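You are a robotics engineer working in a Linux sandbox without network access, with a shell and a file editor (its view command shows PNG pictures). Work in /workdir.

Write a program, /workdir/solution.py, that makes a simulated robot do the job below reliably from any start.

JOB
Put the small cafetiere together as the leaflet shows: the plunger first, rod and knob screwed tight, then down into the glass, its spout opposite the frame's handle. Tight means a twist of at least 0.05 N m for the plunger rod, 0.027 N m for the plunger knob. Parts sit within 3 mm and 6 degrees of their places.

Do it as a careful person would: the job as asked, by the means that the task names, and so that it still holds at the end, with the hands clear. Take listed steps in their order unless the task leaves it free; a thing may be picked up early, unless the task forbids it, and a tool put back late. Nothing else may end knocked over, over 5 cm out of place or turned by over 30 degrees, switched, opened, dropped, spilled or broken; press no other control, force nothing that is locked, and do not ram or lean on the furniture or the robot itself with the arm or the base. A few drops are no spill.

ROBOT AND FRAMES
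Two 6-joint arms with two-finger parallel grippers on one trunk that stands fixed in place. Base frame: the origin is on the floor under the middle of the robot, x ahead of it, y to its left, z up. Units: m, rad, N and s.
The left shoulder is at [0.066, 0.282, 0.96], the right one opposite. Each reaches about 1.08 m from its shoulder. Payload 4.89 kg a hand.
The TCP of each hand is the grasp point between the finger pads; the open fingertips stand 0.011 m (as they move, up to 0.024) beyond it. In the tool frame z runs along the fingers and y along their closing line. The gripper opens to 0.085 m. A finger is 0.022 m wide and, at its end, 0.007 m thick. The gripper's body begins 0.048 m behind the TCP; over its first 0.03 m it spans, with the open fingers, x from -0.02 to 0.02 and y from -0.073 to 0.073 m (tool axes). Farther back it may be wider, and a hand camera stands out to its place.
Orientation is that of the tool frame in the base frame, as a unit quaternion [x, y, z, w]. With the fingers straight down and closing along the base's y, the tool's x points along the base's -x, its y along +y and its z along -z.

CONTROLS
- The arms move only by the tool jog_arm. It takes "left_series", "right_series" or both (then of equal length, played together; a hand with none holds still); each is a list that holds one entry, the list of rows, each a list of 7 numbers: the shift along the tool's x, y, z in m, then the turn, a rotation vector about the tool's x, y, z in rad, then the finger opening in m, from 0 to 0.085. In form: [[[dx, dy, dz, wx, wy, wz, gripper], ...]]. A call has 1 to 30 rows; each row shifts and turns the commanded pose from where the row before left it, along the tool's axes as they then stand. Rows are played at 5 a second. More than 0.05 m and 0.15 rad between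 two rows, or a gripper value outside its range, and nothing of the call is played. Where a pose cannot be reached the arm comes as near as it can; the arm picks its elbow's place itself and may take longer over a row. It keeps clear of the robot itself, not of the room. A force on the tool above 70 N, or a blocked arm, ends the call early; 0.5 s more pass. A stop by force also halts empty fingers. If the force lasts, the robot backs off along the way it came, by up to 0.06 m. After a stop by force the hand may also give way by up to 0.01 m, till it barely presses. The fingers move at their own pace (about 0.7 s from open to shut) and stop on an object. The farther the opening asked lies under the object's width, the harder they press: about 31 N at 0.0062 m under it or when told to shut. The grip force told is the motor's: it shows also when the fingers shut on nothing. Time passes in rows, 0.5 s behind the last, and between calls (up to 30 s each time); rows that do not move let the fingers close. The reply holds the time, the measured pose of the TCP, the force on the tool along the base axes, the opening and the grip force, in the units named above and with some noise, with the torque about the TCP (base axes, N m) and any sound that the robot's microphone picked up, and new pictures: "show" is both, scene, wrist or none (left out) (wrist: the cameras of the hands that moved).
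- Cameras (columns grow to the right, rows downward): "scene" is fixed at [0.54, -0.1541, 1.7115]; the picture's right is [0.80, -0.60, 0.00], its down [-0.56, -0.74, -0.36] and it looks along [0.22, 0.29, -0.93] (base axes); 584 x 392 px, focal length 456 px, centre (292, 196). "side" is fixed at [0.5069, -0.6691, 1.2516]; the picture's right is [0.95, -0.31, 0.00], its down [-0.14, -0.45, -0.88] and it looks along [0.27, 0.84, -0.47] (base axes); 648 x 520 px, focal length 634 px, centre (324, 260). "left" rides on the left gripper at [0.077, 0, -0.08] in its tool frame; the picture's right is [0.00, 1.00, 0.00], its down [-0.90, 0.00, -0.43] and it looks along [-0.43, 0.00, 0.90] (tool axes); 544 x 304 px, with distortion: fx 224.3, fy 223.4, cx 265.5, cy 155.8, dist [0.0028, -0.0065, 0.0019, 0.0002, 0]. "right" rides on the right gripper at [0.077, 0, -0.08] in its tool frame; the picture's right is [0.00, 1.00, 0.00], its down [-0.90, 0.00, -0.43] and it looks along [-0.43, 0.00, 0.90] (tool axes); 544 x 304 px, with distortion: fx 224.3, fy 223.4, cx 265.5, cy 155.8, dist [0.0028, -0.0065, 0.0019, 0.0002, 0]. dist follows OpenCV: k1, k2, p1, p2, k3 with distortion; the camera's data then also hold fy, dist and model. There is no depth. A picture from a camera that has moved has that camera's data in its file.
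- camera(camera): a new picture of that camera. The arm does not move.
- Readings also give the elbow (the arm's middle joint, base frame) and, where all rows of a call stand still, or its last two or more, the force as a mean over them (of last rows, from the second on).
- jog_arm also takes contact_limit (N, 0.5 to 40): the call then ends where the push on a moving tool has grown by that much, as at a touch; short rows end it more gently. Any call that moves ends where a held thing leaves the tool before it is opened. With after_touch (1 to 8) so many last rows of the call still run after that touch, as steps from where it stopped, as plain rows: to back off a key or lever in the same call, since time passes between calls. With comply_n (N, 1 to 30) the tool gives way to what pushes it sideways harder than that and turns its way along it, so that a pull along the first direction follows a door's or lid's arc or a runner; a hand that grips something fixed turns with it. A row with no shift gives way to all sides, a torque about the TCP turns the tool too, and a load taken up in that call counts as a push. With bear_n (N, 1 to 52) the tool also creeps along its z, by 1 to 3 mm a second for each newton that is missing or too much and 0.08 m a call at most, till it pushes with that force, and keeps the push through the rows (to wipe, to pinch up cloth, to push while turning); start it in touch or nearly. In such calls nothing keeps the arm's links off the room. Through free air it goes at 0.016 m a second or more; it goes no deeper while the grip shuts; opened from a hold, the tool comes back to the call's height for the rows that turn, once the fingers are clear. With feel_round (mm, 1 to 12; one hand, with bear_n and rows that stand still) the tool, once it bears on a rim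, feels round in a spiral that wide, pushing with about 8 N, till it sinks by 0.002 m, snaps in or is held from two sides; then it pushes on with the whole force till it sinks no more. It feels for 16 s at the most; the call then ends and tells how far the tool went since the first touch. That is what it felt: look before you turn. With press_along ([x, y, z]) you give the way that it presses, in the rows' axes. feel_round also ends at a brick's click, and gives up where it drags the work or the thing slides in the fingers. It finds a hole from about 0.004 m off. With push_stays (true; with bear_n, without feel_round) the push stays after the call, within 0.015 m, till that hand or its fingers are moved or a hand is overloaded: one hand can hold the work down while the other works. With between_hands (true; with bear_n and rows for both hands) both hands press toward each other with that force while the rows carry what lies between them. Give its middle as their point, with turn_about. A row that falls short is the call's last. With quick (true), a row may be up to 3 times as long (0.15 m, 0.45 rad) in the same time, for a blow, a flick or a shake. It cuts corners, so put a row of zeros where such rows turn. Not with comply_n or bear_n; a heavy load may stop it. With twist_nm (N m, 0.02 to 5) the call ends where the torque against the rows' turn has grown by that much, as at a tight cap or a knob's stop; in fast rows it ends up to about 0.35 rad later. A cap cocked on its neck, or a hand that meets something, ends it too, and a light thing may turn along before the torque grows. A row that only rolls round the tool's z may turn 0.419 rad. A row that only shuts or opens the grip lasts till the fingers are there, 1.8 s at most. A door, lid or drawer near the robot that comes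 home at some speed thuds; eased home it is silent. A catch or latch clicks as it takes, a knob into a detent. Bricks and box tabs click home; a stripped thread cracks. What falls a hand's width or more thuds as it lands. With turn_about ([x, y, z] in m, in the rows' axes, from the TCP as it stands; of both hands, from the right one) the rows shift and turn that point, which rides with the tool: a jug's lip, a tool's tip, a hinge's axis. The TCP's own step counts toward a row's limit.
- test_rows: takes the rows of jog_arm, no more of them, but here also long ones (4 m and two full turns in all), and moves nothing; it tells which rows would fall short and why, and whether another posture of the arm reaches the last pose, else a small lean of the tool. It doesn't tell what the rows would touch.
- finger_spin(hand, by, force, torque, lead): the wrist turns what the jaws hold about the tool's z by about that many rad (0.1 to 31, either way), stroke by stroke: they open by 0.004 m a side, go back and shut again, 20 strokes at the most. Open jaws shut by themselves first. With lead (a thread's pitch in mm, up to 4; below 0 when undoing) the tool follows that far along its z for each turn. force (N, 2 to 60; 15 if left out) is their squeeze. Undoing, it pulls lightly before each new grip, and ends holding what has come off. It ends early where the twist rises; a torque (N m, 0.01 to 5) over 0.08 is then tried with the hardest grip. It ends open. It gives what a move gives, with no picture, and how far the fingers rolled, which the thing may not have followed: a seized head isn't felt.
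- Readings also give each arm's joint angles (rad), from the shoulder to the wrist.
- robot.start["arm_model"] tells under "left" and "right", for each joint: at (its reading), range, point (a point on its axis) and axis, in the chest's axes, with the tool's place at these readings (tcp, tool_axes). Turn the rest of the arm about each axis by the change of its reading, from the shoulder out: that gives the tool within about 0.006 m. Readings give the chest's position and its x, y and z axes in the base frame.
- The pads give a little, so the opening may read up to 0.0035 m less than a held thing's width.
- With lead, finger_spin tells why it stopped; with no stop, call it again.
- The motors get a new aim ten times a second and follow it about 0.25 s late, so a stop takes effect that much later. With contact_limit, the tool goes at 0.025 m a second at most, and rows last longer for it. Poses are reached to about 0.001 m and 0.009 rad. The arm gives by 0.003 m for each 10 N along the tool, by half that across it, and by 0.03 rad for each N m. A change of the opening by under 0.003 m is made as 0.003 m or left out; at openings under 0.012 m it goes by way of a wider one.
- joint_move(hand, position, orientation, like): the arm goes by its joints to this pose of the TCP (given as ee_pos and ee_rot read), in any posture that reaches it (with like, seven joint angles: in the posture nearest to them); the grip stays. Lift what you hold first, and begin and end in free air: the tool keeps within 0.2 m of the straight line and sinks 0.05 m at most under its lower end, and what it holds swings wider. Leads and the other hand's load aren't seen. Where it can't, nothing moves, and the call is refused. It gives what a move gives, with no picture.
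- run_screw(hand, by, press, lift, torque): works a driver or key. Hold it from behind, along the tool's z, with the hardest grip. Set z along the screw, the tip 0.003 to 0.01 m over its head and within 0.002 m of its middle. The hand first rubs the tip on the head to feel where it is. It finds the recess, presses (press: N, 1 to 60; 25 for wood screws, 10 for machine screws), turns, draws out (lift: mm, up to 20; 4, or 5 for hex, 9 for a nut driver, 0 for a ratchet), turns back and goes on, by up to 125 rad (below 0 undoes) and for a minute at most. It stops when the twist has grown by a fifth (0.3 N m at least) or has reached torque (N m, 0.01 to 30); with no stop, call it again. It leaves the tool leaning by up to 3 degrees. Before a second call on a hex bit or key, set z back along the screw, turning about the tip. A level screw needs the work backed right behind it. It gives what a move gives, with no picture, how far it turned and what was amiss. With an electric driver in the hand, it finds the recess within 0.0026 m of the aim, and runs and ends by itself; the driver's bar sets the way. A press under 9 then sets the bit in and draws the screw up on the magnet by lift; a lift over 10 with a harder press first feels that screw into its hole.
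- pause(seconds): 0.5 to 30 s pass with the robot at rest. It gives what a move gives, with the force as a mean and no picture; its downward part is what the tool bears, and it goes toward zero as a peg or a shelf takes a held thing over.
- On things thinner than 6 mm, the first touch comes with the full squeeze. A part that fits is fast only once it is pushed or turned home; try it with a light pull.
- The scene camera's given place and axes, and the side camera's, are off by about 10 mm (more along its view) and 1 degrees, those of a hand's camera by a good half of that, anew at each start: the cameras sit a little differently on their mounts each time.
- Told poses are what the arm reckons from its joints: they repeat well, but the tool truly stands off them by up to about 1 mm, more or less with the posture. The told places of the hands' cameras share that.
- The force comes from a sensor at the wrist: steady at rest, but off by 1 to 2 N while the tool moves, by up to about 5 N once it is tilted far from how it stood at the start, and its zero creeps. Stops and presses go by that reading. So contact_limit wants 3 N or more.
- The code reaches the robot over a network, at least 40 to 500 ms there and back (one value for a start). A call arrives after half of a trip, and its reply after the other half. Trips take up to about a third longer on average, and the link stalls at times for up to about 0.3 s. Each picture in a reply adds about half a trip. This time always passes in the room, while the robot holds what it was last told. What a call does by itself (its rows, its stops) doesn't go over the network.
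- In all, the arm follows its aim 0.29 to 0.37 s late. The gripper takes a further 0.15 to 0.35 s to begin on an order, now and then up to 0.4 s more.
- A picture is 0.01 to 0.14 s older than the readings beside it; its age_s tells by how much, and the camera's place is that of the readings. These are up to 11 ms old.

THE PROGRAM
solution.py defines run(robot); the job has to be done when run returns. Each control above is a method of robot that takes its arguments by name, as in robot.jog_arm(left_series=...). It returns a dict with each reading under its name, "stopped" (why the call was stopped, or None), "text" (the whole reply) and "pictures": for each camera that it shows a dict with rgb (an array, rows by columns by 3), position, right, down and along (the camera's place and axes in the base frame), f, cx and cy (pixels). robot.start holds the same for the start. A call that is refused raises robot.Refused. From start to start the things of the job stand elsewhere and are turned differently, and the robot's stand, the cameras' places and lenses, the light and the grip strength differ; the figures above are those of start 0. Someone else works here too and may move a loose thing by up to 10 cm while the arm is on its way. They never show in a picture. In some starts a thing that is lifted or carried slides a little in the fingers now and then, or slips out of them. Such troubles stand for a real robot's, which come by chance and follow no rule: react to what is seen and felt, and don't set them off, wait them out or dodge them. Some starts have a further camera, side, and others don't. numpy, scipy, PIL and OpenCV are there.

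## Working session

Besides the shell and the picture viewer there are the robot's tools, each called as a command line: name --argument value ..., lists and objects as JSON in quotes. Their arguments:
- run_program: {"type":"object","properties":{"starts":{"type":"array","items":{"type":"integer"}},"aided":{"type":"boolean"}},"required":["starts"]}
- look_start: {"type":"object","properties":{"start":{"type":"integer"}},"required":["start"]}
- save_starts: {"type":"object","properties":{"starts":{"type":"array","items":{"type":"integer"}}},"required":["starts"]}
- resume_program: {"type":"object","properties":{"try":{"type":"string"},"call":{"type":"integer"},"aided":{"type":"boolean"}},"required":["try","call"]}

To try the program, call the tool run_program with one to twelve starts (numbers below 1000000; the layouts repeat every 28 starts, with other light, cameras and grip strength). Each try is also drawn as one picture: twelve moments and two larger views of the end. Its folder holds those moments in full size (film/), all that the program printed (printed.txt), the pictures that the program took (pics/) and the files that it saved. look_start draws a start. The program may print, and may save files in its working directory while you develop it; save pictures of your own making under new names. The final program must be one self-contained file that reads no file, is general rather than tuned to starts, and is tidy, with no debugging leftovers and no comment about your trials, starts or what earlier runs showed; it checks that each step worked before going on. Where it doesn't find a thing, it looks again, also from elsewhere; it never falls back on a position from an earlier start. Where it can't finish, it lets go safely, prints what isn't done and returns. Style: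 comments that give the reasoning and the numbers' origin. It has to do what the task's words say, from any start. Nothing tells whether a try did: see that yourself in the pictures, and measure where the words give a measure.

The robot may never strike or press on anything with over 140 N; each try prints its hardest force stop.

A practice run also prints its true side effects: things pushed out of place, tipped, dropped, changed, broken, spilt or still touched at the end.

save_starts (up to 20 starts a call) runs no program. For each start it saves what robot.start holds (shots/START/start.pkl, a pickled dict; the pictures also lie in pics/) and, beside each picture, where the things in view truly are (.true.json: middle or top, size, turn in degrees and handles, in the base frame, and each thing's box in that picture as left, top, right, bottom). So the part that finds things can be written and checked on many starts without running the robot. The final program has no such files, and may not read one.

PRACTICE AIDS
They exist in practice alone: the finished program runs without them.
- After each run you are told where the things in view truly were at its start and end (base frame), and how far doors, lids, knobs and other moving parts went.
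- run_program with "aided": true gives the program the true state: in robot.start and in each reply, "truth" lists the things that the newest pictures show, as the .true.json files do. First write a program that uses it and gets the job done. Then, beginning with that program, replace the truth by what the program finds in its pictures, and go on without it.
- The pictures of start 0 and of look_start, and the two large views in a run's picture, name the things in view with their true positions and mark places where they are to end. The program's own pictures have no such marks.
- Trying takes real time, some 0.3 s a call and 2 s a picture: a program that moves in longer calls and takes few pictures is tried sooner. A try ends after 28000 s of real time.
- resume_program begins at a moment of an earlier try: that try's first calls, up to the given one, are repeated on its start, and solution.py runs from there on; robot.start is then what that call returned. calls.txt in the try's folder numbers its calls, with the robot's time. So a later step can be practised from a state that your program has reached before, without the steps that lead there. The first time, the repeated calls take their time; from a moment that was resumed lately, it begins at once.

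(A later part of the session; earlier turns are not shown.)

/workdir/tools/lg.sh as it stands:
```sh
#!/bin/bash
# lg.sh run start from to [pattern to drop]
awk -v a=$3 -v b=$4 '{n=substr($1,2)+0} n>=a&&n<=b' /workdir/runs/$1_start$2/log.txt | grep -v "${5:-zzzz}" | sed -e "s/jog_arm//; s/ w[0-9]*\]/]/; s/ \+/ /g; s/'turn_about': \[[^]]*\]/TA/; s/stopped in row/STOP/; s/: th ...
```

View /workdir/runs/024_start164/film.png

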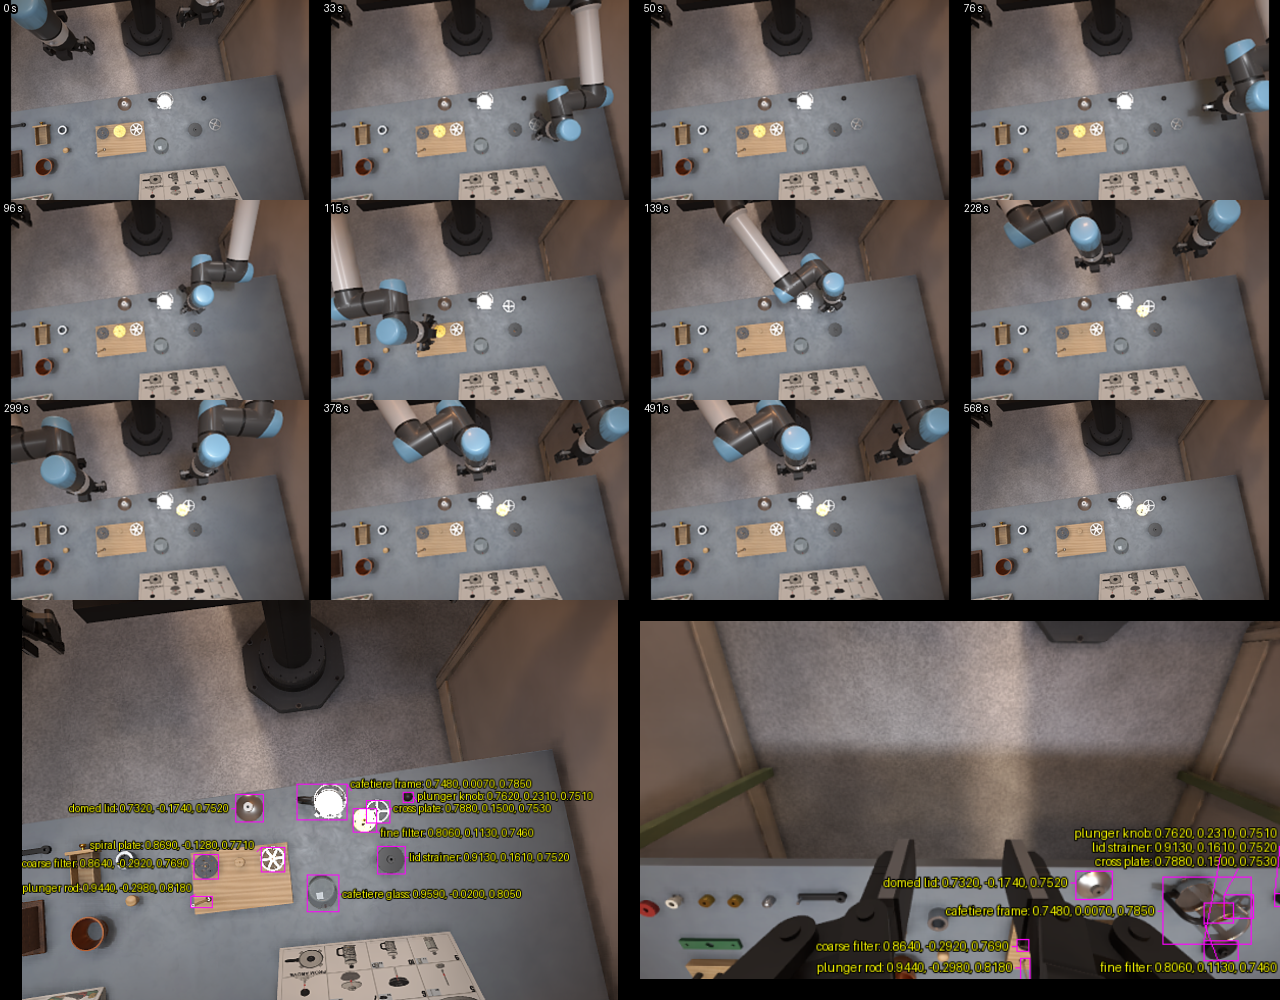

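```bash
cd /workdir; cat src/c_scene.py
```

```text
# ---------------------------------------------------------------- the bench

CELL = 0.0025
GRID = np.stack(np.meshgrid(np.arange(0.45, 1.2, CELL), np.arange(-0.6, 0.85, CELL), [0.0], indexing="ij"), -1)[:, :, 0]
AHEAD = (GRID[..., 0] > 0.62) & (GRID[..., 0] < 1.0) & (np.abs(GRID[..., 1] - 0.1) < 0.45)   # surely bench


def on_grid(image, points):
    """Values of a map of the bench under points in the room."""
    cells = np.round((points[..., :2] - GRID[0, 0, :2]) / CELL).astype(int).clip(0, np.array(image.shape) - 1)
    return image[cells[..., 0], cells[..., 1]]


def distance_from(point):
    """For each cell the distance to the point, as seen from above."""
    return np.hypot(GRID[..., 0] - point[0], GRID[..., 1] - point[1])


def distance_to(mask):
    """For each cell the distance to the mask; inside it the depth, as a negative number."""
    return CELL * (ndimage.distance_transform_edt(~mask) - ndimage.distance_transform_edt(mask))


def largest(mask):
    labels, count = ndimage.label(mask)
    return labels == 1 + np.argmax(np.bincount(labels.ravel(), minlength=count + 2)[1:])


def in_box(places, angle):
    """0 to 1: do these places (x + iy) lie on a board of the rack's size, 0.24 by 0.15, that is turned by the angle?"""
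    along = places * np.exp(-1j * angle)
    return np.clip(0.5 + np.minimum(0.12 - np.abs(along.real), 0.075 - np.abs(along.imag)) / CELL, 0, 1).astype(np.float32)


def tint(view, points):
    """Brightness, warmth (red over blue) and green at these points, as logarithms relative to the
    bench in the same picture: that takes out each camera's exposure and colour cast."""
    basis = np.array([[1 / 3, 1, -0.5], [1 / 3, 0, 1], [1 / 3, -1, -0.5]])
    if view.bench is None:
        bench = view.colours((GRID + UP * TABLE)[AHEAD][::23])
        bench = bench if np.isfinite(bench).any() else view.rgb.reshape(-1, 3)
        view.bench = np.nanmedian(np.log(bench + 8) @ basis, axis=0)
    return np.log(view.colours(points) + 8) @ basis - view.bench


class Survey:
    """Several views of the bench, laid onto level planes: what lies at a plane's height
    falls on the same spot in all of them, and everything else is smeared out."""

    def __init__(self, views):
        self.views = views
        self.field = functools.lru_cache(maxsize=None)(self.edge_field)

    def edge_field(self, z):
        """Per cell a complex number: the edge's strength, and twice the angle of its normal."""
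        total = seen = 0
        for view in self.views:
            pixels = view.project(GRID + UP * z)
            gx, gy, slope, free = (view.sample(a, pixels) for a in (view.gx, view.gy, view.slope, view.free))
            rate = (np.gradient(pixels, axis=0) + 1j * np.gradient(pixels, axis=1)).astype(np.complex64)
            angle = ((gx * rate[..., :1] + gy * rate[..., 1:]) ** 2).sum(axis=-1)
            clear = np.maximum(slope - 1.5 * view.noise, 0)
            total = total + free * clear / (clear + 1.5 * view.noise) * angle / (np.abs(angle) + 1e-9)
            seen = seen + free
        return total / np.maximum(seen, 2)

    def posts(self):
        """Per cell: how well a thin upright line shows there, between 0.04 and 0.135 over the bench."""
        total = seen = 0
        for view in self.views:
            low, high = (view.project(GRID + UP * (TABLE + z)) for z in (0.04, 0.135))
            normals = unit(high - low + 1e-9)[..., ::-1] * (1, -1)
            for pixels in np.linspace(low, high, 7):
                free = view.sample(view.free, pixels)
                total, seen = total + free * view.edge_strength(pixels, normals)[0], seen + free
        return cv2.GaussianBlur(total / np.maximum(seen, 14), (0, 0), 1)

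    def match(self, thing):
        """Per cell: how well the outline of a thing at the origin, as seen from above, shows if it is moved there."""
        if thing.name == ROD:              # from above it is little more than a dot
            return self.posts
        axes = tipped(thing.axis)
        points, tangents = (a @ axes.T for a in thing.shape.outline(UP @ axes, CELL))
        cells, layers = np.round((thing.foot + points)[:, :2] / CELL).astype(int), np.round((thing.foot + points)[:, 2] / 0.005)
        normals, reach, score = -np.exp(2j * np.arctan2(tangents[:, 1], tangents[:, 0])), np.abs(cells).max(), 0
        for layer in np.unique(layers):
            kernel = np.zeros((2 * reach + 1,) * 2, np.complex64)
            np.add.at(kernel, tuple(cells[layers == layer].T + reach), normals[layers == layer])
            score += sum(cv2.filter2D(part(self.field(0.005 * layer)), -1, part(kernel)) for part in (np.real, np.imag))
        return cv2.GaussianBlur(score, (0, 0), 0.6) / len(points)

    def front_edge(self):
        """Where the bench begins: the x of the longest straight edge that runs across in front."""
        rows, columns = np.arange(10, 140)[:, None], np.arange(100, 400)       # x to 0.8, y from -0.35 to 0.4
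        edges = self.field(TABLE).real
        score = [edges[rows + np.round(slant * (columns - 250)).astype(int), columns].mean(axis=1)
                 for slant in np.linspace(-0.06, 0.06, 25)]
        return GRID[rows[np.max(score, axis=0).argmax(), 0], 0, 0]


def surface(thing, views):
    """How the thing's top looks: brightness, warmth and green (see tint), and how strongly the colour changes
    four and six times round the axis, as the spokes of cross plate and spiral plate make it do."""
    shape, a = thing.shape, np.linspace(0, 2 * np.pi, 48, endpoint=False)
    r = shape.radius * np.linspace(0.4, 0.75, 4)[:, None]
    upper = shape.profile[len(shape.profile) - 1 - shape.profile[::-1, 0].argmax():][::-1]
    points = thing.world(np.stack([r * np.cos(a), r * np.sin(a), np.interp(r, *upper.T) + 0 * a], -1))
    looks, power = [], 0
    for view in views:
        colours = tint(view, points)
        if np.isfinite(colours).all():
            looks.append(np.median(colours, axis=(0, 1)))
            # Squared, the waves of real spokes add up over the views, light or dark; those of highlights do not.
            waves = np.fft.rfft(colours.mean(axis=0), axis=0) ** 2
            power = power + waves.sum(axis=1) / (np.abs(waves[2:]).sum() + 1e-9)
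    return (*np.median(looks, axis=0), *(np.abs(power[[n, 2 * n]]).sum() / np.abs(power[2:]).sum() for n in (4, 6))) if looks else None


def mark(thing, views):
    """The bearing of the frame's black handle, or of the glass's red scale, which runs down
    from its spout; and how much darker or redder than the rest of the circle it is."""
    if thing.name == FRAME:
        line, channel, most = [(50, 82), (58, 82), (66, 81), (74, 74), (76, 62), (75, 50), (74, 38)], 0, 1.0
    else:
        line, channel, most = [(34.3, z) for z in range(44, 110, 6)], 2, 0.15
    (r, z), a = np.array(line).T[..., None] / 1000, np.radians(np.arange(360))
    points = thing.world(np.stack([r * np.cos(a), r * np.sin(a), z + 0 * a], -1))
    total = count = 1e-9
    for view in views:
        signs = -tint(view, points)[..., channel]
        # A view counts by how far apart it shows neighbouring bearings, across the mark.
        pixels = view.project(points)
        along, round_it = unit(np.gradient(pixels, axis=0) + 1e-9), np.roll(pixels, 1, axis=1) - pixels
        weights = np.abs(along[..., 0] * round_it[..., 1] - along[..., 1] * round_it[..., 0]) * np.isfinite(signs)
        if weights.any():
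            total = total + (weights * np.nan_to_num(signs - np.nanmedian(signs)).clip(-most, most)).sum(axis=0)
            count = count + weights.sum(axis=0)
    round_it = total / (count + 0.2 * np.mean(count)) + np.zeros(360)
    round_it = ndimage.gaussian_filter1d(round_it - np.median(round_it), 2, mode="wrap")
    peak, near = round_it.argmax(), np.arange(-15, 16)
    weights = np.maximum(round_it[(peak + near) % 360] - 0.55 * round_it[peak], 1e-9)
    return np.radians(peak + near @ weights / weights.sum()), round_it[peak] / most


def with_handle(frame, views):
    """Fit the frame with its handle, both where that was thought to be and where it looks darkest."""
    bearings = [mark(frame, views)[0], *([frame.bearing] if frame.handled else [])]
    fits = [locate(frame.facing(b + d), views, 0.003) for b in bearings for d in (-0.06, 0, 0.06)]
    return max(fits, key=lambda t: t.support)


def under_lid(glass, view):
    """The view, less what the lid and the knob on this glass hide."""
    skin = glass.shape.skin()
    return view.without(glass.world(skin[skin[:, 2] >= LID])) if glass.shape is FILLED else view


def in_front(view, thing, bearing):
    """Is the camera close in front of this side of the thing? From farther round than
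    35 degrees, the glass's scale merges with its silhouette and seems to lie elsewhere."""
    ahead, beside = (turn(-UP * bearing) @ (view.eye - thing.foot))[:2]
    return 0.07 < ahead < 0.16 and abs(beside) < 0.7 * ahead


def spout_bearing(glass, view):
    """The spout's bearing, if the view has it in front. A shift of 0.6 mm would pass for
    a degree, so the glass is fitted in this very view, which cancels the camera's error."""
    glass = fit(glass, [view])
    bearing, clear = mark(glass, [under_lid(glass, view)])
    return bearing if clear > 0.3 and in_front(view, glass, bearing) else None


def handle_bearing(frame, glass, view):
    """The bearing of the handle round the glass that stands in the frame, if the view shows it clearly."""
    glass = fit(glass, [view])
    frame, views = frame.moved(level(glass.foot, TABLE)), [under_lid(glass, view)]
    freedom = np.diag([0.0005, 0.0005, 0, 0, 0, 0.1])          # the glass has little play in there
    frame = max((fit(frame.facing(frame.bearing + d), views, freedom) for d in (-0.06, 0, 0.06)), key=lambda t: t.support)
    darkest, clear = mark(frame, views)
    return frame.bearing if clear > 0.45 and abs(wrap(darkest - frame.bearing)) < 0.15 else None


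def likeness(thing, views):
    """0 to 1: does what lies there look like this part? Outlines alone cannot tell the
    discs apart, nor the two lids. Each limit lies midway between the looks it parts."""
    if thing.shape is not SHAPES[thing.name]:
        margin = 9.0                       # what has been put together is told by its outline
    elif thing.name == FRAME:
        margin = (mark(thing, views)[1] - 0.4) / 0.04
    elif thing.name == GLASS:              # its scale may show only edge-on, but it also tinges the bench green by 0.03
        floor = surface(Thing(FINE, thing.foot), views)
        margin = (mark(thing, views)[1] + (8 * floor[2] if floor else 0) - 0.2) / 0.04
    elif (look := surface(thing, views)) is None:
        margin = -1.0
    else:
        bright, warm, green, four, six = look
        # Steel in a shadow is as dark as the black parts, but warmer, so the two are added.
        light, gold = (bright + warm + 0.18) / 0.06, (green - 0.12) / 0.03
        cross, steel = (four - 0.28) / 0.04, max(light, (six - 0.32) / 0.04)
        # On the bare bench the rod would hardly stand, and there the sides of glass and frame look like it.
        margin = {CROSS: min(cross, -gold), FINE: gold, COARSE: -steel - (cross > 0), SPIRAL: min(steel, -gold, -cross),
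                  ROD: 9 if thing.foot[2] > TABLE else 1, STRAINER: -light, DOME: min(light, -gold),
                  KNOB: -light - 3.5}[thing.name]
        if thing.name == KNOB:
            margin = min(margin, (0.3 - locate(Thing(KNOB, thing.foot, shape=BURR), views, 0.012).support) / 0.03)
    return float(1 / (1 + np.exp(-np.clip(margin, -9, 9))))


class Bench:
    """What stands where: the job's parts, the rack, the side wall, and whatever else is not bare bench."""

    def __init__(self):
        self.things, self.pegs = {}, []
        self.front = self.wall = self.bare = self.rack = self.strange = None
        self.hole = None                   # where the rod stood, once it has been taken from there

    def chart(self, survey):
        """Map the bare bench, its edges and the wooden rack."""
        plain, wood, seen = (np.zeros(GRID.shape[:2]) for _ in range(3))
        for view in survey.views:
            bright, warm, _ = np.moveaxis(tint(view, GRID + UP * TABLE), -1, 0)
            slope = view.sample(cv2.blur(view.slope, (3, 3)), view.project(GRID + UP * TABLE))
            plain += (np.abs(warm) < 0.14) & (bright > -0.7) & (bright < 0.35) & (slope < 3 * view.noise + 1)
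            bright, warm, _ = np.moveaxis(tint(view, GRID + UP * BOARD), -1, 0)
            wood += (warm > 0.22) & (bright > -0.2)            # it has about 0.5, half of that where overexposed
            seen += np.isfinite(warm)
        self.front = survey.front_edge()
        on_bench = GRID[..., 0] > self.front
        # A shadow or a tall thing covers a spot in some views only, so two plain sightings prove it bare.
        self.bare = largest(ndimage.binary_opening((plain >= np.clip(seen / 2, 1, 2)) & on_bench, iterations=2))
        self.wall = np.percentile([GRID[0, row.nonzero()[0][-1], 1] for row in self.bare if row.any()], 75)
        # The rack is the rectangle of its size that holds the most wood.
        wood = wood / np.maximum(seen, 1) * (on_bench & ndimage.binary_dilation(AHEAD, iterations=30))
        line = CELL * np.arange(-58, 59)
        boxes = [in_box(line[:, None] + 1j * line, angle) for angle in np.radians(np.arange(0, 180, 1.5))]
        held = np.array([cv2.filter2D(wood.astype(np.float32), -1, box, borderType=cv2.BORDER_CONSTANT) for box in boxes])
        box, *cell = np.unravel_index(held.argmax(), held.shape)
        self.rack = distance_to(in_box((GRID - GRID[tuple(cell)])[..., :2] @ (1, 1j), np.radians(1.5 * box)) > 0.5)

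    def usual_lies(self, name, shape, lift):
        """How a part stands on the bench and on the rack, each with the cells where it may."""
        heights = np.where(self.rack < 0, PEGS if name in DISCS else BOARD, TABLE)
        if name == ROD:
            heights[self.rack < 0 if self.hole is None else distance_from(self.hole) < 0.006] = HOLE
        return [(Thing(name, UP * (z + lift), shape=shape), heights == z) for z in np.unique(heights)]

    def odd_lies(self, name, tilt):
        """The same for a part that has fallen or leans; from one bearing to the next its outline moves by 8 mm."""
        shape = SHAPES[name]
        size = max(shape.radius, shape.height / 2) * (tilt > 0)
        grounds = [(TABLE, self.rack > -size), (BOARD, self.rack < size), (PEGS, self.rack < 0)][:2 + (name in DISCS)]
        for bearing in np.linspace(0, 2 * np.pi, 1 + int(2 * np.pi * np.sin(tilt) * size / 0.008), endpoint=False):
            axis = turn(UP * bearing) @ (np.sin(tilt), 0, np.cos(tilt))
            thing = Thing(name, -axis * shape.height / 2, axis)
            for ground, cells in grounds:
                yield thing.moved(thing.foot + UP * (ground - thing.bottom)), cells

    @staticmethod
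    def likeliest(lies, survey, allowed, count):
        """Fit a part at so many of the places where one of these lies shows best."""
        things, score, which = [], np.zeros(allowed.shape), np.zeros(allowed.shape, int)
        for thing, cells in lies:
            own = survey.match(thing) * (cells & allowed)
            score, which = np.maximum(score, own), np.where(own > score, len(things), which)
            things.append(thing)
        peaks = np.argwhere((score == ndimage.maximum_filter(score, 13)) & (score > 0.02))
        for cell in sorted(map(tuple, peaks), key=lambda cell: -score[cell])[:count]:
            thing = things[which[cell]]
            yield locate(thing.moved(thing.foot + GRID[cell]), survey.views, 0.006)

    def find(self, name, shape, survey, others, area, lift, carried):
        """The part as it lies within this area of the map, lift over the bench, or None.
        Odd lies are tried if it was being carried, or does not show clearly in its usual one."""
        # Parts lie on the rack or amid bare bench, which rules out the leaflets' drawings of them.
        allowed = (self.rack < 0) | ((distance_to(self.bare) < 0.05) & (GRID[..., 0] > self.front))
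        if shape is SHAPES[GLASS]:             # the bench shows through it
            allowed = (distance_to(self.bare) < 0.015) & (self.rack > 0)
        allowed &= area
        for other in others:                   # a fallen disc may lie half over another
            allowed &= distance_from(other.foot) > max(other.shape.radius, shape.radius) / (2 if carried else 1)
        # The parts get a merit of 0.23 and more, bare bench of up to 0.14.
        fits = [(0.18, None), *((t.support * likeness(t, survey.views), t)
                              for t in self.likeliest(self.usual_lies(name, shape, lift), survey, allowed, 8))]
        if shape is SHAPES[name] and (carried or max(merit for merit, _ in fits) < 0.4):
            for tilt in TILTS.get(name, ()):
                # A fallen part has other lights and shadows; its freedom alone gains a fit about 0.03.
                fits += [(t.support * likeness(t, survey.views) ** (0.3 if carried else 1) - 0.03, t)
                         for t in self.likeliest(self.odd_lies(name, tilt), survey, allowed, 3) if tilt == 0 or t.lean > 0.07]
        outside = distance_to(allowed)         # a fit may have slid off onto another part
        return max(((merit, t) for merit, t in fits if not t or on_grid(outside, t.foot) < 0.005), key=lambda pair: pair[0])[1]

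    def columns(self, ignore=()):
        return [c for name, thing in self.things.items() if name not in ignore for c in thing.columns()] + self.pegs

    def mark_strange(self):
        """All that covers the bench and is no part of the job is strange, and is kept clear of."""
        known = self.rack < 0.02
        for x, y, radius, top in self.columns():
            known |= distance_from((x, y)) < radius + 0.025 + 0.3 * (top - TABLE)
        strange = ~self.bare & ~known & (GRID[..., 0] > self.front + 0.03)
        self.strange = distance_to(ndimage.binary_opening(strange, iterations=3))

    def clearance(self, points, ignore=()):
        """How far the nearest obstacle is from each point. Heights are known better
        than places, so the room above a thing counts double, that above the rack fivefold."""
        z = points[:, 2]
        strange = on_grid(self.strange, points)
        # A strange thing is taken to be 0.05 high at its edge and to rise twice as fast as it
        # widens, up to 0.28: that covers the mill's parts and the leaning leaflets.
        room = np.maximum(strange, (z - TABLE - np.minimum(0.05 - 2 * np.minimum(strange, 0), 0.28)) / 2)
        room = np.minimum(room, self.wall - points[:, 1])
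        room = np.minimum(room, np.maximum(on_grid(self.rack, points), 5 * (z - BOARD)))
        room = np.minimum(room, np.where(z < TABLE, z - TABLE, np.inf))
        for x, y, radius, top in self.columns(ignore):
            room = np.minimum(room, np.maximum(np.hypot(points[:, 0] - x, points[:, 1] - y) - radius, 2 * (z - top)))
        return room
```

```bash
cd /workdir; cat dev/y1.py; cat tools/off.py; for s in 166 168 172; do n=$(grep TROUBLE runs/024_start$s/log.txt | grep -v glass | tail -1 | sed 's/^\[\([0-9]*\).*/\1/'); echo == $s $n; done
```

```text
# the 'unsure' path on real surveys: last fitted part regarded as unsure; next part regarded as unsure
exec(open('/workdir/tools/off.py').read())
ALL=ORDER+[CROSS,GLASS]
def one(run):
    arms,D=cal(run); out=[]
    ns=[int(re.match(r'\[(\d+)',l)[1]) for l in open(run+'/log.txt') if re.match(r'\[[^]]*\] survey',l)][1:]
    done=set()
    for n in ns:
        if not all(k in D and len(D[k]['pictures'])==2 for k in range(n-3,n+1)): continue
        T=truths([(k,d) for k,d in D.items() if k<=n]); c=np.array(T[CROSS]['centre'])
        F=[p for p in ORDER if apart(T[p]['centre'],c)<0.006 and T[p]['foot_top_z'][0]>=T[CROSS]['foot_top_z'][0]]
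        tt_={p:truth_thing(T[p]) for p in SHAPES}
        if apart(c,tt_[GLASS].foot)<0.01: F.append(CROSS)
        if apart(tt_[FRAME].foot,tt_[GLASS].foot)<0.01: F.append(GLASS)
        if F!=ALL[:len(F)] or not F or len(F) in done: continue
        done.add(len(F))
        views=[[arms[h].view(D[k]) for k in range(n-3,n+1)] for h in arms]
        for fitted,unsure in ((F[:-1],F[-1]),)+(((F,ALL[len(F)]),) if len(F)<9 else ()):
            job=Job.__new__(Job); job.arms=list(arms.values()); job.fitted=list(fitted); job.unsure=unsure; job.bench=b=Bench(); b.bare=1
            if ROD in fitted or unsure==ROD and ROD in F: b.hole=truth_thing(truths([(k,d) for k,d in D.items() if k<=4])[ROD]).foot
            for p in SHAPES:
                if p not in fitted or p==GLASS:
                    t=tt_[p].moved(tt_[p].foot); t.shape=job.shape(p)
                    if p in (GLASS,FRAME): t.bearing=np.radians(T[p]['yaw']+180*(p==GLASS))
                    b.things[p]=t
            cnt=[0]; notes=[]
            def tour(nudge):
                cnt[0]+=1
                if cnt[0]>1: raise Trouble('second tour')
                return views
            job.tours=1; job.park=lambda a:None; job.tour=tour; job.note=lambda *a:notes.append(a); job.bearings=lambda:None
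            job.err=lambda t:f'({apart(t.foot,tt_[t.name].foot)*1e3:.0f})'
            try: job.survey(); ok=job.fitted==F and all(apart(t.foot,tt_[p].foot)<0.008 for p,t in b.things.items())
            except Trouble as e: ok=False
            print(run[5:],n,'IN ' if unsure in F else 'OUT',unsure,'ok' if ok else ('BAD',job.fitted==F,notes),flush=True)
if __name__=='__main__':
    from multiprocessing import Pool
    Pool(2).map(one,R18+R19,1)
"""offline helpers: load the sources and saved replies"""
import glob,pickle,sys,time
import numpy as np
from PIL import Image
for f in sorted(glob.glob('/workdir/src/[a-y]_*.py')): exec(compile(open(f).read(),f,'exec'))
np.set_printoptions(precision=2,suppress=True,linewidth=200)
class FakeRobot:
    def __init__(s,d): s.start=d
def load(run):
    """-> arms, [(call number, reply)]"""
    D=[(int(f[-7:-4]),pickle.load(open(f,'rb'))) for f in sorted(glob.glob(run+'/v*.pkl'))]
    return {h:Arm(FakeRobot(D[0][1]),h) for h in('left','right')},D
def truths(D):
    T={}
    for _,d in D: T.update({t['name']:t for t in d.get('truth',[])})
    return T
def truth_thing(t):
    c=np.array(t['centre'],float)
    if t['name']==FRAME: c[:2]-=0.023*np.array([np.cos(np.radians(t['yaw'])),np.sin(np.radians(t['yaw']))])*FRAMEOFF
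    return Thing(t['name'],[c[0],c[1],t['foot_top_z'][0]])
FRAMEOFF=1
def crop(v,t,half=0.05,size=260,draw=True):
    c=v.project(t.world([0,0,t.shape.profile[:,1].mean()])); d=(t.foot-v.eye)@v.axes[:,2]; r=max(half,t.shape.height*.5)/d*224*1.15
    s=size/(2*r); M=np.array([[s,0,size/2-s*c[0]],[0,s,size/2-s*c[1]]])
    g=(255*(v.rgb/255)**.75)*(0.6+0.4*v.free[...,None])
    im=cv2.warpAffine(g,M,(size,size),flags=cv2.INTER_CUBIC).clip(0,255).astype(np.uint8)
    if draw:
        for p in v.outline(t)[1]:
            q=(M[:,:2]@p+M[:,2]); cv2.circle(im,(int(q[0]*8),int(q[1]*8)),6,(255,0,255),-1,cv2.LINE_AA,3)
    return im
def sheet(ims,cols,out='/workdir/view/a.png'):
    ims=list(ims); ims+= [ims[0]*0]*(-len(ims)%cols)
    Image.fromarray(np.vstack([np.hstack(ims[i:i+cols]) for i in range(0,len(ims),cols)])).save(out)
def cal(run):
    arms,D=load(run)
    for h,a in arms.items():
        calibrate([a.view(d) for n,d in D if 1<=n<=4])
    return arms,dict(D)
def vw(arms,d):
    h=[k for k in d['pictures']][0]; return arms[h].view(d)
def tt(d,name,shape=None):
    t=[t for t in d['truth'] if t['name']==name][0]; T=truth_thing(t)
    if shape: T.shape=shape
    return T
import re
ORDER=[FINE,COARSE,SPIRAL,ROD,STRAINER,DOME,KNOB]
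def looks(run,names=None):
    """(name, fitted list, view, reply) of each look of a run"""
    arms,D=cal(run); out=[]
    for l in open(run+'/log.txt'):
        m=re.match(r'\[(\d+) .*?\] look (.*) moved',l)
        if m and int(m[1]) in D and (not names or m[2] in names):
            d=D[int(m[1])]; T={t['name']:t for t in truths([(n,x) for n,x in D.items() if n<=int(m[1])]).values()}
            c=np.array(T[CROSS]['centre'])
            fitted=[n for n in ORDER if apart(T[n]['centre'],c)<0.006 and T[n]['foot_top_z'][0]-T[CROSS]['foot_top_z'][0]<SEATS[n]+0.008]
            out.append(dict(n=int(m[1]),name=m[2],fitted=fitted,view=vw(arms,d),T=T,run=run))
    return out
def stack(fitted): return functools.reduce(lambda s,p:s.carrying(SHAPES[p],SEATS[p]),fitted,SHAPES[CROSS])
def thing(L):
    t=truth_thing(L['T'][L['name']])
    if L['name']==CROSS: t.shape=stack(L['fitted'])
    if L['name']==GLASS and apart(L['T'][CROSS]['centre'],t.foot)<0.01: t.shape=FILLED
    return t
R18=[f'runs/018_start{s}' for s in (28,29,32,33,37,41,42,45,46,48,49,52)]
def some(names,runs=R18): return [L for r in runs for L in looks(r,names)]
def zoom(v,point,half,size=300,things=(),pts=None):
    c=v.project(np.array(point)); d=(point-v.eye)@v.axes[:,2]; r=half/d*224; s=size/(2*r)
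    M=np.array([[s,0,size/2-s*c[0]],[0,s,size/2-s*c[1]]])
    im=cv2.warpAffine((255*(v.rgb/255)**.75)*(0.6+0.4*v.free[...,None]),M,(size,size),flags=cv2.INTER_CUBIC).clip(0,255).astype(np.uint8)
    P=[v.outline(t)[1] for t in things]+([v.project(pts)] if pts is not None else [])
    for p in (np.vstack(P) if P else []):
        q=(p-c)*s+size/2; cv2.circle(im,(int(q[0]*8),int(q[1]*8)),8,(255,0,255),-1,cv2.LINE_AA,3)
    return im
def rebuild(run,upto,fitted=()):
    """Job with the bench of the run's first survey and the true places at call upto"""
    arms,D=cal(run); job=Job.__new__(Job); job.arms=list(arms.values()); job.fitted=list(fitted); pass
    sv=Survey([arms[h].view(D[n]) for h in arms for n in (1,2,3,4)]); job.bench=b=Bench(); b.chart(sv); job.planner=Planner(job.arms,b)
    for k in (4,upto):
        T=truths([(n,d) for n,d in D.items() if n<=k]); b.things={}
        for n in SHAPES:
            if n in fitted and k>4: continue
            t=truth_thing(T[n]); t.shape=job.shape(n) if k>4 else SHAPES[n]
            if n in (GLASS,FRAME): t.bearing=np.radians(T[n]['yaw']+180*(n==GLASS))
            b.things[n]=t
        if k==4: b.mark_strange()
    return job,sv
def plan_map(job,sv,size=2):
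    b=job.bench; im=np.zeros(GRID.shape[:2]+(3,),np.uint8)+90; im[b.bare]=(200,200,200); im[b.rack<0]=(200,160,90); im[b.strange<0]=(200,60,60)
    im=cv2.resize(im,None,fx=size,fy=size,interpolation=cv2.INTER_NEAREST)
    px=lambda x,y:(int((y-GRID[0,0,1])/CELL*size),int((x-GRID[0,0,0])/CELL*size))
    for n,t in b.things.items():
        for x,y,r,top in t.columns(): cv2.circle(im,px(x,y),int(r/CELL*size),(0,0,200),1)
    for a in job.arms:
        for r in (0.87,0.97): cv2.circle(im,px(*a.base[:2]),int(r/CELL*size),(0,150,0),1)
    im=im[::-1,::-1].copy()
    for n,t in b.things.items():
        p=px(*t.foot[:2]); cv2.putText(im,n.split()[-1][:5] if n not in(CROSS,FINE,COARSE,SPIRAL) else n[:5],(im.shape[1]-p[0]-15,im.shape[0]-p[1]),0,0.4,(0,0,0),1)
    return im
R19=[f'runs/019_start{s}' for s in (58,59,63,64,66,67,68,71,72,75,78,79)]
== 166 185
== 168 230
== 172 154
```

```bash
cd /workdir; W=150 tools/lg.sh 024 166 174 192 "drift\|PIC l n[0-9]* .* r n" | cut -c1-170; echo; W=150 tools/lg.sh 024 168 196 238 "drift\|neigh" | grep -v "PIC" | cut -c1-200; echo;  grep "peck\|slid\|TROUB\|take spi\|inhand spi\|look cross" runs/024_start172/log.txt | awk '{n=substr($1,2)+0} n>=75&&n<=190' | sed 's/ w[0-9]*\]/]/; s/  */ /g' | cut -c1-130
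```

```text
[174 t378] l n10 p[0.6508, 0.155, 0.9618] F[-0.3, 0.1, -1.9] Tz-0.04 op0.0276 g0 
[175 t379] PIC l n1 p[0.6508, 0.1549, 0.9618] F[-0.5, 0.2, -1.8] Tz-0.06 op0.0276 g0 
[175 t379] look cross plate moved [1.3 0.5 0. ] sup 0.45 share 0.93 err [-1.7 1.2 0. ]
[175 t379] STEP put the lid strainer on
[175 t379] take lid strainer left pitch 0.55 [45. 0.]
[176 t382] l n9 p[0.6609, 0.2632, 0.9479] F[-1.5, -0.8, -0.9] Tz-0.08 op0.0405 g0 
[177 t383] PIC l n1 p[0.661, 0.263, 0.9481] F[-1.2, -1.1, -1.1] Tz-0.04 op0.0405 g0 
[177 t383] look lid strainer moved [-0.7 -0.9 0. ] sup 0.46 share 1.0 err [-1.4 -1.1 0. ]
[177 t383] neighbour glass 0.88 0.46
[178 t385] l n7 p[0.6825, 0.2823, 0.806] F[-1.5, -1.0, -0.6] Tz-0.08 op0.0405 g0 
[179 t386] PIC l n1 p[0.6825, 0.2823, 0.8063] F[-1.4, -0.8, -0.9] Tz-0.08 op0.0405 g0 
[179 t386] look lid strainer moved [0.6 0.8 0. ] sup 0.38 share 1.0 err [-0.7 -0.3 0. ]
[180 t387] l n2 p[0.682, 0.2839, 0.8063] F[-1.6, -0.6, -0.8] Tz-0.1 op0.0405 g0 
[181 t388] l n2 p[0.6825, 0.2848, 0.8061] F[-1.6, -0.6, -1.2] Tz-0.1 op0.0405 g0 
[182 t390] {CL: 7} l n5 p[0.6822, 0.2841, 0.7857] F[-1.1, -0.7, -0.9] Tz-0.05 op0.0405 g0 
[183 t391] l n2 p[0.6821, 0.2844, 0.7836] F[-1.5, -0.2, -0.4] Tz-0.11 op0.0405 g0 
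[184 t393] l n1 p[0.6821, 0.2843, 0.7836] F[-1.1, -0.1, -0.4] Tz-0.09 op0.0 g22 
[185 t394] l n1 p[0.6821, 0.2843, 0.7836] F[-1.3, -0.5, -0.3] Tz-0.08 op0.04 g0 
[185 t394] TROUBLE the fingers shut to 0.0000 m at the lid strainer, which is 0.0187 m wide
[186 t398] l n14 p[0.4295, 0.3295, 1.0797] F[-0.3, -0.2, -0.9] Tz0.0 op0.04 g0 
[187 t402] PIC l n14 p[0.6993, 0.3506, 0.9983] F[-0.5, -0.3, -1.2] Tz-0.01 op0.0853 g0 r n14 p[0.7, -0.0198, 0.9994] F[-0.2, 0.7, 0.1] Tz-0.01 op0.085
[188 t404] PIC l n8 p[0.7007, 0.1505, 0.9985] F[-0.2, 0.4, -0.4] Tz0.02 op0.0601 g0 r n8 p[0.7002, -0.2505, 1.0001] F[0.0, 1.0, -0.1] Tz0.0 op0.0603 g
[189 t406] PIC l n7 p[0.85, 0.1514, 0.9981] F[-0.3, 0.1, -0.6] Tz-0.01 op0.02 g0 r n7 p[0.8503, -0.2499, 0.9997] F[-0.3, 0.8, 0.2] Tz0.0 op0.0204 g0 q
[190 t409] PIC l n8 p[0.8498, 0.3509, 0.9979] F[-0.4, -0.4, -0.7] Tz0.01 op0.04 g0 r n8 p[0.8096, -0.0202, 0.9988] F[-0.3, 0.2, 0.1] Tz0.01 op0.0405 g
[190 t409] survey [] cross plae[-0.2 -0.4 0. ]0.38 cafetieref[-3. 1. 0.]0.29 ko[-0.1 -0.4 0. ]0.50 domed lid[-0.3 -0.8 0. ]0.42 cafetiereg[-2.3 0.5 0.
[190 t409] bearings glass 40.1 true 40.0 [-2.3 0.5 0. ] frame 83.5 true 84.0 [-2.6 0.7 0. ]
[190 t409] STEP put the lid strainer on
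[190 t409] take lid strainer left pitch 0.55 [0. 0.]
[191 t434] r n15 p[0.4299, -0.4598, 1.0801] F[0.4, 0.5, 0.0] Tz0.0 op0.0405 g0 
[192 t436] l n7 p[0.6034, 0.3134, 0.947] F[-1.1, 0.2, -1.6] Tz-0.06 op0.04 g0 

[196 t408] r n22 p[0.4303, -0.4587, 1.0818] F[0.4, 1.1, 0.4] Tz-0.02 op0.0399 g0 
[200 t418] survey [] cross plae[-0.6 1.3 0. ]0.40 cafetieref[0.2 1.3 0. ]0.47 ko[-1.7 -0.6 0. ]0.58 domed lid[0.1 0.9 0. ]0.62 cafetiereg[-0.7 0.6 0. 
[200 t418] bearings glass 310.9 true 312.0 [-0.7 0.6 0. ] frame 62.9 true 63.0 [0.2 1.3 0. ]
[200 t418] STEP put the lid strainer on
[200 t418] take lid strainer right pitch -0.95 [285. 240.]
[201 t447] l n11 p[0.4298, 0.3308, 1.0793] F[-0.1, -0.7, -0.1] Tz0.03 op0.0399 g0 
[202 t452] r n21 p[0.8583, 0.0311, 0.9437] F[2.8, 1.7, -1.8] Tz0.46 op0.0403 g0 
[203 t453] look lid strainer moved [0.2 0.1 0. ] sup 0.61 share 1.0 err [-0.5 1.5 0. ]
[204 t455] r n7 p[0.8561, 0.0333, 0.8023] F[3.5, 1.5, -1.8] Tz0.53 op0.0403 g0 
[205 t456] look lid strainer moved [ 0. -0.1 0. ] sup 0.66 share 0.71 err [-0.5 1.4 0. ]
[206 t457] r n2 p[0.8561, 0.0333, 0.8026] F[3.7, 1.4, -1.8] Tz0.56 op0.0403 g0 
[207 t458] r n2 p[0.8573, 0.033, 0.8024] F[3.4, 0.8, -2.0] Tz0.5 op0.0403 g0 
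[208 t459] {CL: 7} r n4 p[0.8572, 0.0332, 0.7824] F[3.5, 1.8, -2.1] Tz0.55 op0.0403 g0 
[209 t460] r n2 p[0.8562, 0.0332, 0.7812] F[3.7, 1.5, -1.6] Tz0.55 op0.0403 g0 
[210 t462] r n1 p[0.8562, 0.0331, 0.7804] F[3.4, 1.8, -1.9] Tz0.54 op0.0201 g26 
[211 t463] held err [ 0.5 1.2 -0.2]
[211 t463] inhand lid strainer 0.74 [-0.2 -0. 0.1] 0.004 err [ 0.5 1.2 -0.2] tilt 0 op 0.0201
[212 t464] r n4 p[0.8565, 0.0332, 0.8009] F[3.5, 1.9, -1.9] Tz0.53 op0.0201 g25 
[213 t468] r n13 p[0.7307, 0.0782, 0.9707] F[4.1, 2.6, -2.1] Tz0.34 op0.0201 g25 
[214 t469] inhand lid strainer 0.75 [-0.2 0.1 0.2] 0.002 err [ 0.5 0.5 -0. ] tilt 1 op 0.0201
[214 t469] look cross plate moved [ 0.1 -0.3 0. ] sup 0.48 share 0.65 err [-0.6 1. 0. ]
[215 t470] r n4 p[0.7307, 0.0759, 0.9694] F[4.0, 2.6, -2.3] Tz0.32 op0.0201 g26 
[216 t471] inhand lid strainer 0.78 [-0.2 0.1 0.2] 0.002 err [ 0.8 0.3 -0.3] tilt 0 op 0.0201
[216 t471] look cross plate moved [-0.1 0.1 0. ] sup 0.5 share 0.66 err [-0.6 1.1 0. ]
[217 t473] r n7 p[0.6735, 0.1784, 0.9697] F[3.6, 2.3, -2.1] Tz0.31 op0.0201 g26 
[218 t475] r n2 p[0.6734, 0.1785, 0.9697] F[3.7, 2.1, -2.3] Tz0.31 op0.0201 g26 
[219 t476] {CL: 5} r n6 p[0.6735, 0.1785, 0.9547] F[3.8, 2.6, -2.0] Tz0.3 op0.0201 g26 
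[220 t478] r n2 p[0.6735, 0.1787, 0.9549] F[3.9, 3.2, -1.9] Tz0.28 op0.0201 g25 
[221 t479] r n2 p[0.6736, 0.1786, 0.954] F[4.5, 2.7, -1.8] Tz0.38 op0.0201 g26 
[222 t481] {CL: 3.5} r n9 p[0.674, 0.1784, 0.9417] F[3.3, 2.8, -1.9] Tz0.24 op0.0201 g26 
[222 t481] peck [681.4 192.1 907. ] sunk 5.8 False
[223 t482] r n2 p[0.6739, 0.1787, 0.943] F[4.1, 3.0, -3.0] Tz0.31 op0.0201 g26 
[224 t483] r n2 p[0.6727, 0.1784, 0.9417] F[4.2, 3.2, -2.2] Tz0.29 op0.0201 g26 
[225 t486] {CL: 3.5} r n10 p[0.6734, 0.1784, 0.9284] F[4.4, 2.7, -2.0] Tz0.33 op0.0201 g26 
[225 t486] peck [681.4 192.1 895. ] sunk 7.1 False
[226 t489] {CL: 5} r n11 p[0.6726, 0.1781, 0.8761] F[4.3, 2.8, -1.7] Tz0.32 op0.0201 g26 
[227 t491] {CL: 3.5} r n6 p[0.673, 0.178, 0.8672] F[3.6, 2.7, -1.8] Tz0.29 op0.0201 g25 
[227 t491] sank to -2.3 err [ 1. 0.8 -0.3]
[228 t492] r n3 p[0.673, 0.178, 0.8672] F[3.4, 2.9, -1.4] Tz0.24 op0.0399 g0 
[229 t495] r n7 p[0.673, 0.1782, 0.9598] F[4.1, 3.0, -2.1] Tz0.3 op0.0399 g0 
[230 t496] look cross plate moved [ 0.7 -0.4 0. ] sup 0.52 share 1.0 err [0.1 0.7 0. ]
[230 t496] sits lid strainer 0.63 0.13
[230 t496] TROUBLE the lid strainer is not in its place
[231 t500] r n20 p[0.4283, -0.4592, 1.0808] F[0.5, 0.7, 0.4] Tz-0.01 op0.0399 g0 
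[235 t511] sits lid strainer 0.47 1.0
[235 t511] survey [] cross plae[-0.9 1.2 0. ]0.38 cafetieref[0.3 1.2 0. ]0.48 ko[-1.2 0.2 0. ]0.64 domed lid[0.2 0.9 0. ]0.61 cafetiereg[-0.3 1.1 0. ]
[235 t511] bearings glass 310.9 true 312.0 [-0.3 1.1 0. ] frame 63.1 true 63.0 [0.3 1.2 0. ]
[235 t511] STEP put the lid strainer on
[235 t511] STEP put the domed lid on
[235 t511] take domed lid right pitch 0.55 [15. 30.]
[236 t543] l n11 p[0.4301, 0.3296, 1.0804] F[0.3, -0.8, -0.1] Tz0.01 op0.0403 g0 
[237 t545] r n6 p[0.8388, -0.1115, 0.9494] F[1.8, 2.3, -0.2] Tz-0.13 op0.0403 g0 
[238 t546] look domed lid moved [ 0. -1.2 0. ] sup 0.63 share 0.88 err [ 0.2 -0.2 0. ]

[78 t162] inhand spiral plate 0.66 [ 0.1 -0.2 -0. ] -0.017 err [ 0.1 -0.1 0.2] tilt 0 op 0.0588
[81 t167] inhand spiral plate 0.62 [-0. 0. 0.4] -0.008 err [-0.4 0.2 -0.2] tilt 0 op 0.0588
[81 t167] look cross plate moved [-0.5 0.4 0. ] sup 0.42 share 1.0 err [-0.9 0.3 0. ]
[83 t170] inhand spiral plate 0.75 [ 0. -0.1 0.2] -0.018 err [-0.8 0.2 0.6] tilt 0 op 0.0588
[83 t170] look cross plate moved [0.2 0.1 0. ] sup 0.57 share 1.0 err [-0.7 0.4 0. ]
[88 t179] peck [807.3 50.4 767. ] sunk 1.6 True
[92 t185] peck [808.4 50.4 767. ] sunk 1.0 True
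[95 t190] peck [807.8 51.4 767. ] sunk 1.5 True
[99 t196] peck [806.7 51.4 767. ] sunk 1.2 True
[103 t202] peck [806.2 50.4 767. ] sunk 1.4 True
[107 t208] peck [806.7 49.5 767. ] sunk 1.8 True
[111 t214] peck [807.8 49.5 767. ] sunk 1.6 True
[114 t219] peck [809.5 50.4 767. ] sunk 0.4 True
[118 t225] peck [809. 51.7 767. ] sunk 0.2 True
[122 t231] peck [807.9 52.5 767. ] sunk -0.0 True
[126 t236] peck [806.6 52.5 767. ] sunk 0.1 True
[130 t242] peck [805.5 51.7 767. ] sunk -0.0 True
[134 t248] peck [805.1 50.4 767. ] sunk -0.1 True
[138 t254] peck [805.5 49.1 767. ] sunk -0.1 True
[142 t260] peck [806.6 48.3 767. ] sunk 0.8 True
[146 t266] peck [807.9 48.3 767. ] sunk 1.5 True
[150 t272] peck [809. 49.1 767. ] sunk 1.5 True
[154 t278] peck [806.7 49.5 767. ] sunk 1.3 True
[154 t278] TROUBLE the spiral plate does not go on
[162 t302] take spiral plate right pitch -0.2 [345. 285.]
[173 t349] inhand spiral plate 0.64 [ 0.6 -0.1 -0.3] -0.019 err [-0.8 -0.1 0.5] tilt 0 op 0.0571
[176 t356] inhand spiral plate 0.6 [ 0.2 -0.4 -0.1] -0.012 err [-0.7 0.3 0.7] tilt 0 op 0.0571
[176 t356] look cross plate moved [-0.2 -0.3 0. ] sup 0.42 share 0.96 err [-1. -0.3 0. ]
[178 t359] inhand spiral plate 0.72 [ 0.2 -0.4 -0.1] -0.014 err [-0.1 -0.2 0.7] tilt 0 op 0.0571
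[178 t359] look cross plate moved [-0.2 -0.1 0. ] sup 0.59 share 1.0 err [-1.2 -0.4 0. ]
[184 t370] peck [806.8 49.6 767. ] sunk 9.7 False
[187 t375] look cross plate moved [-0.1 -0.6 0. ] sup 0.74 share 1.0 err [-1.3 -1. 0. ]
```

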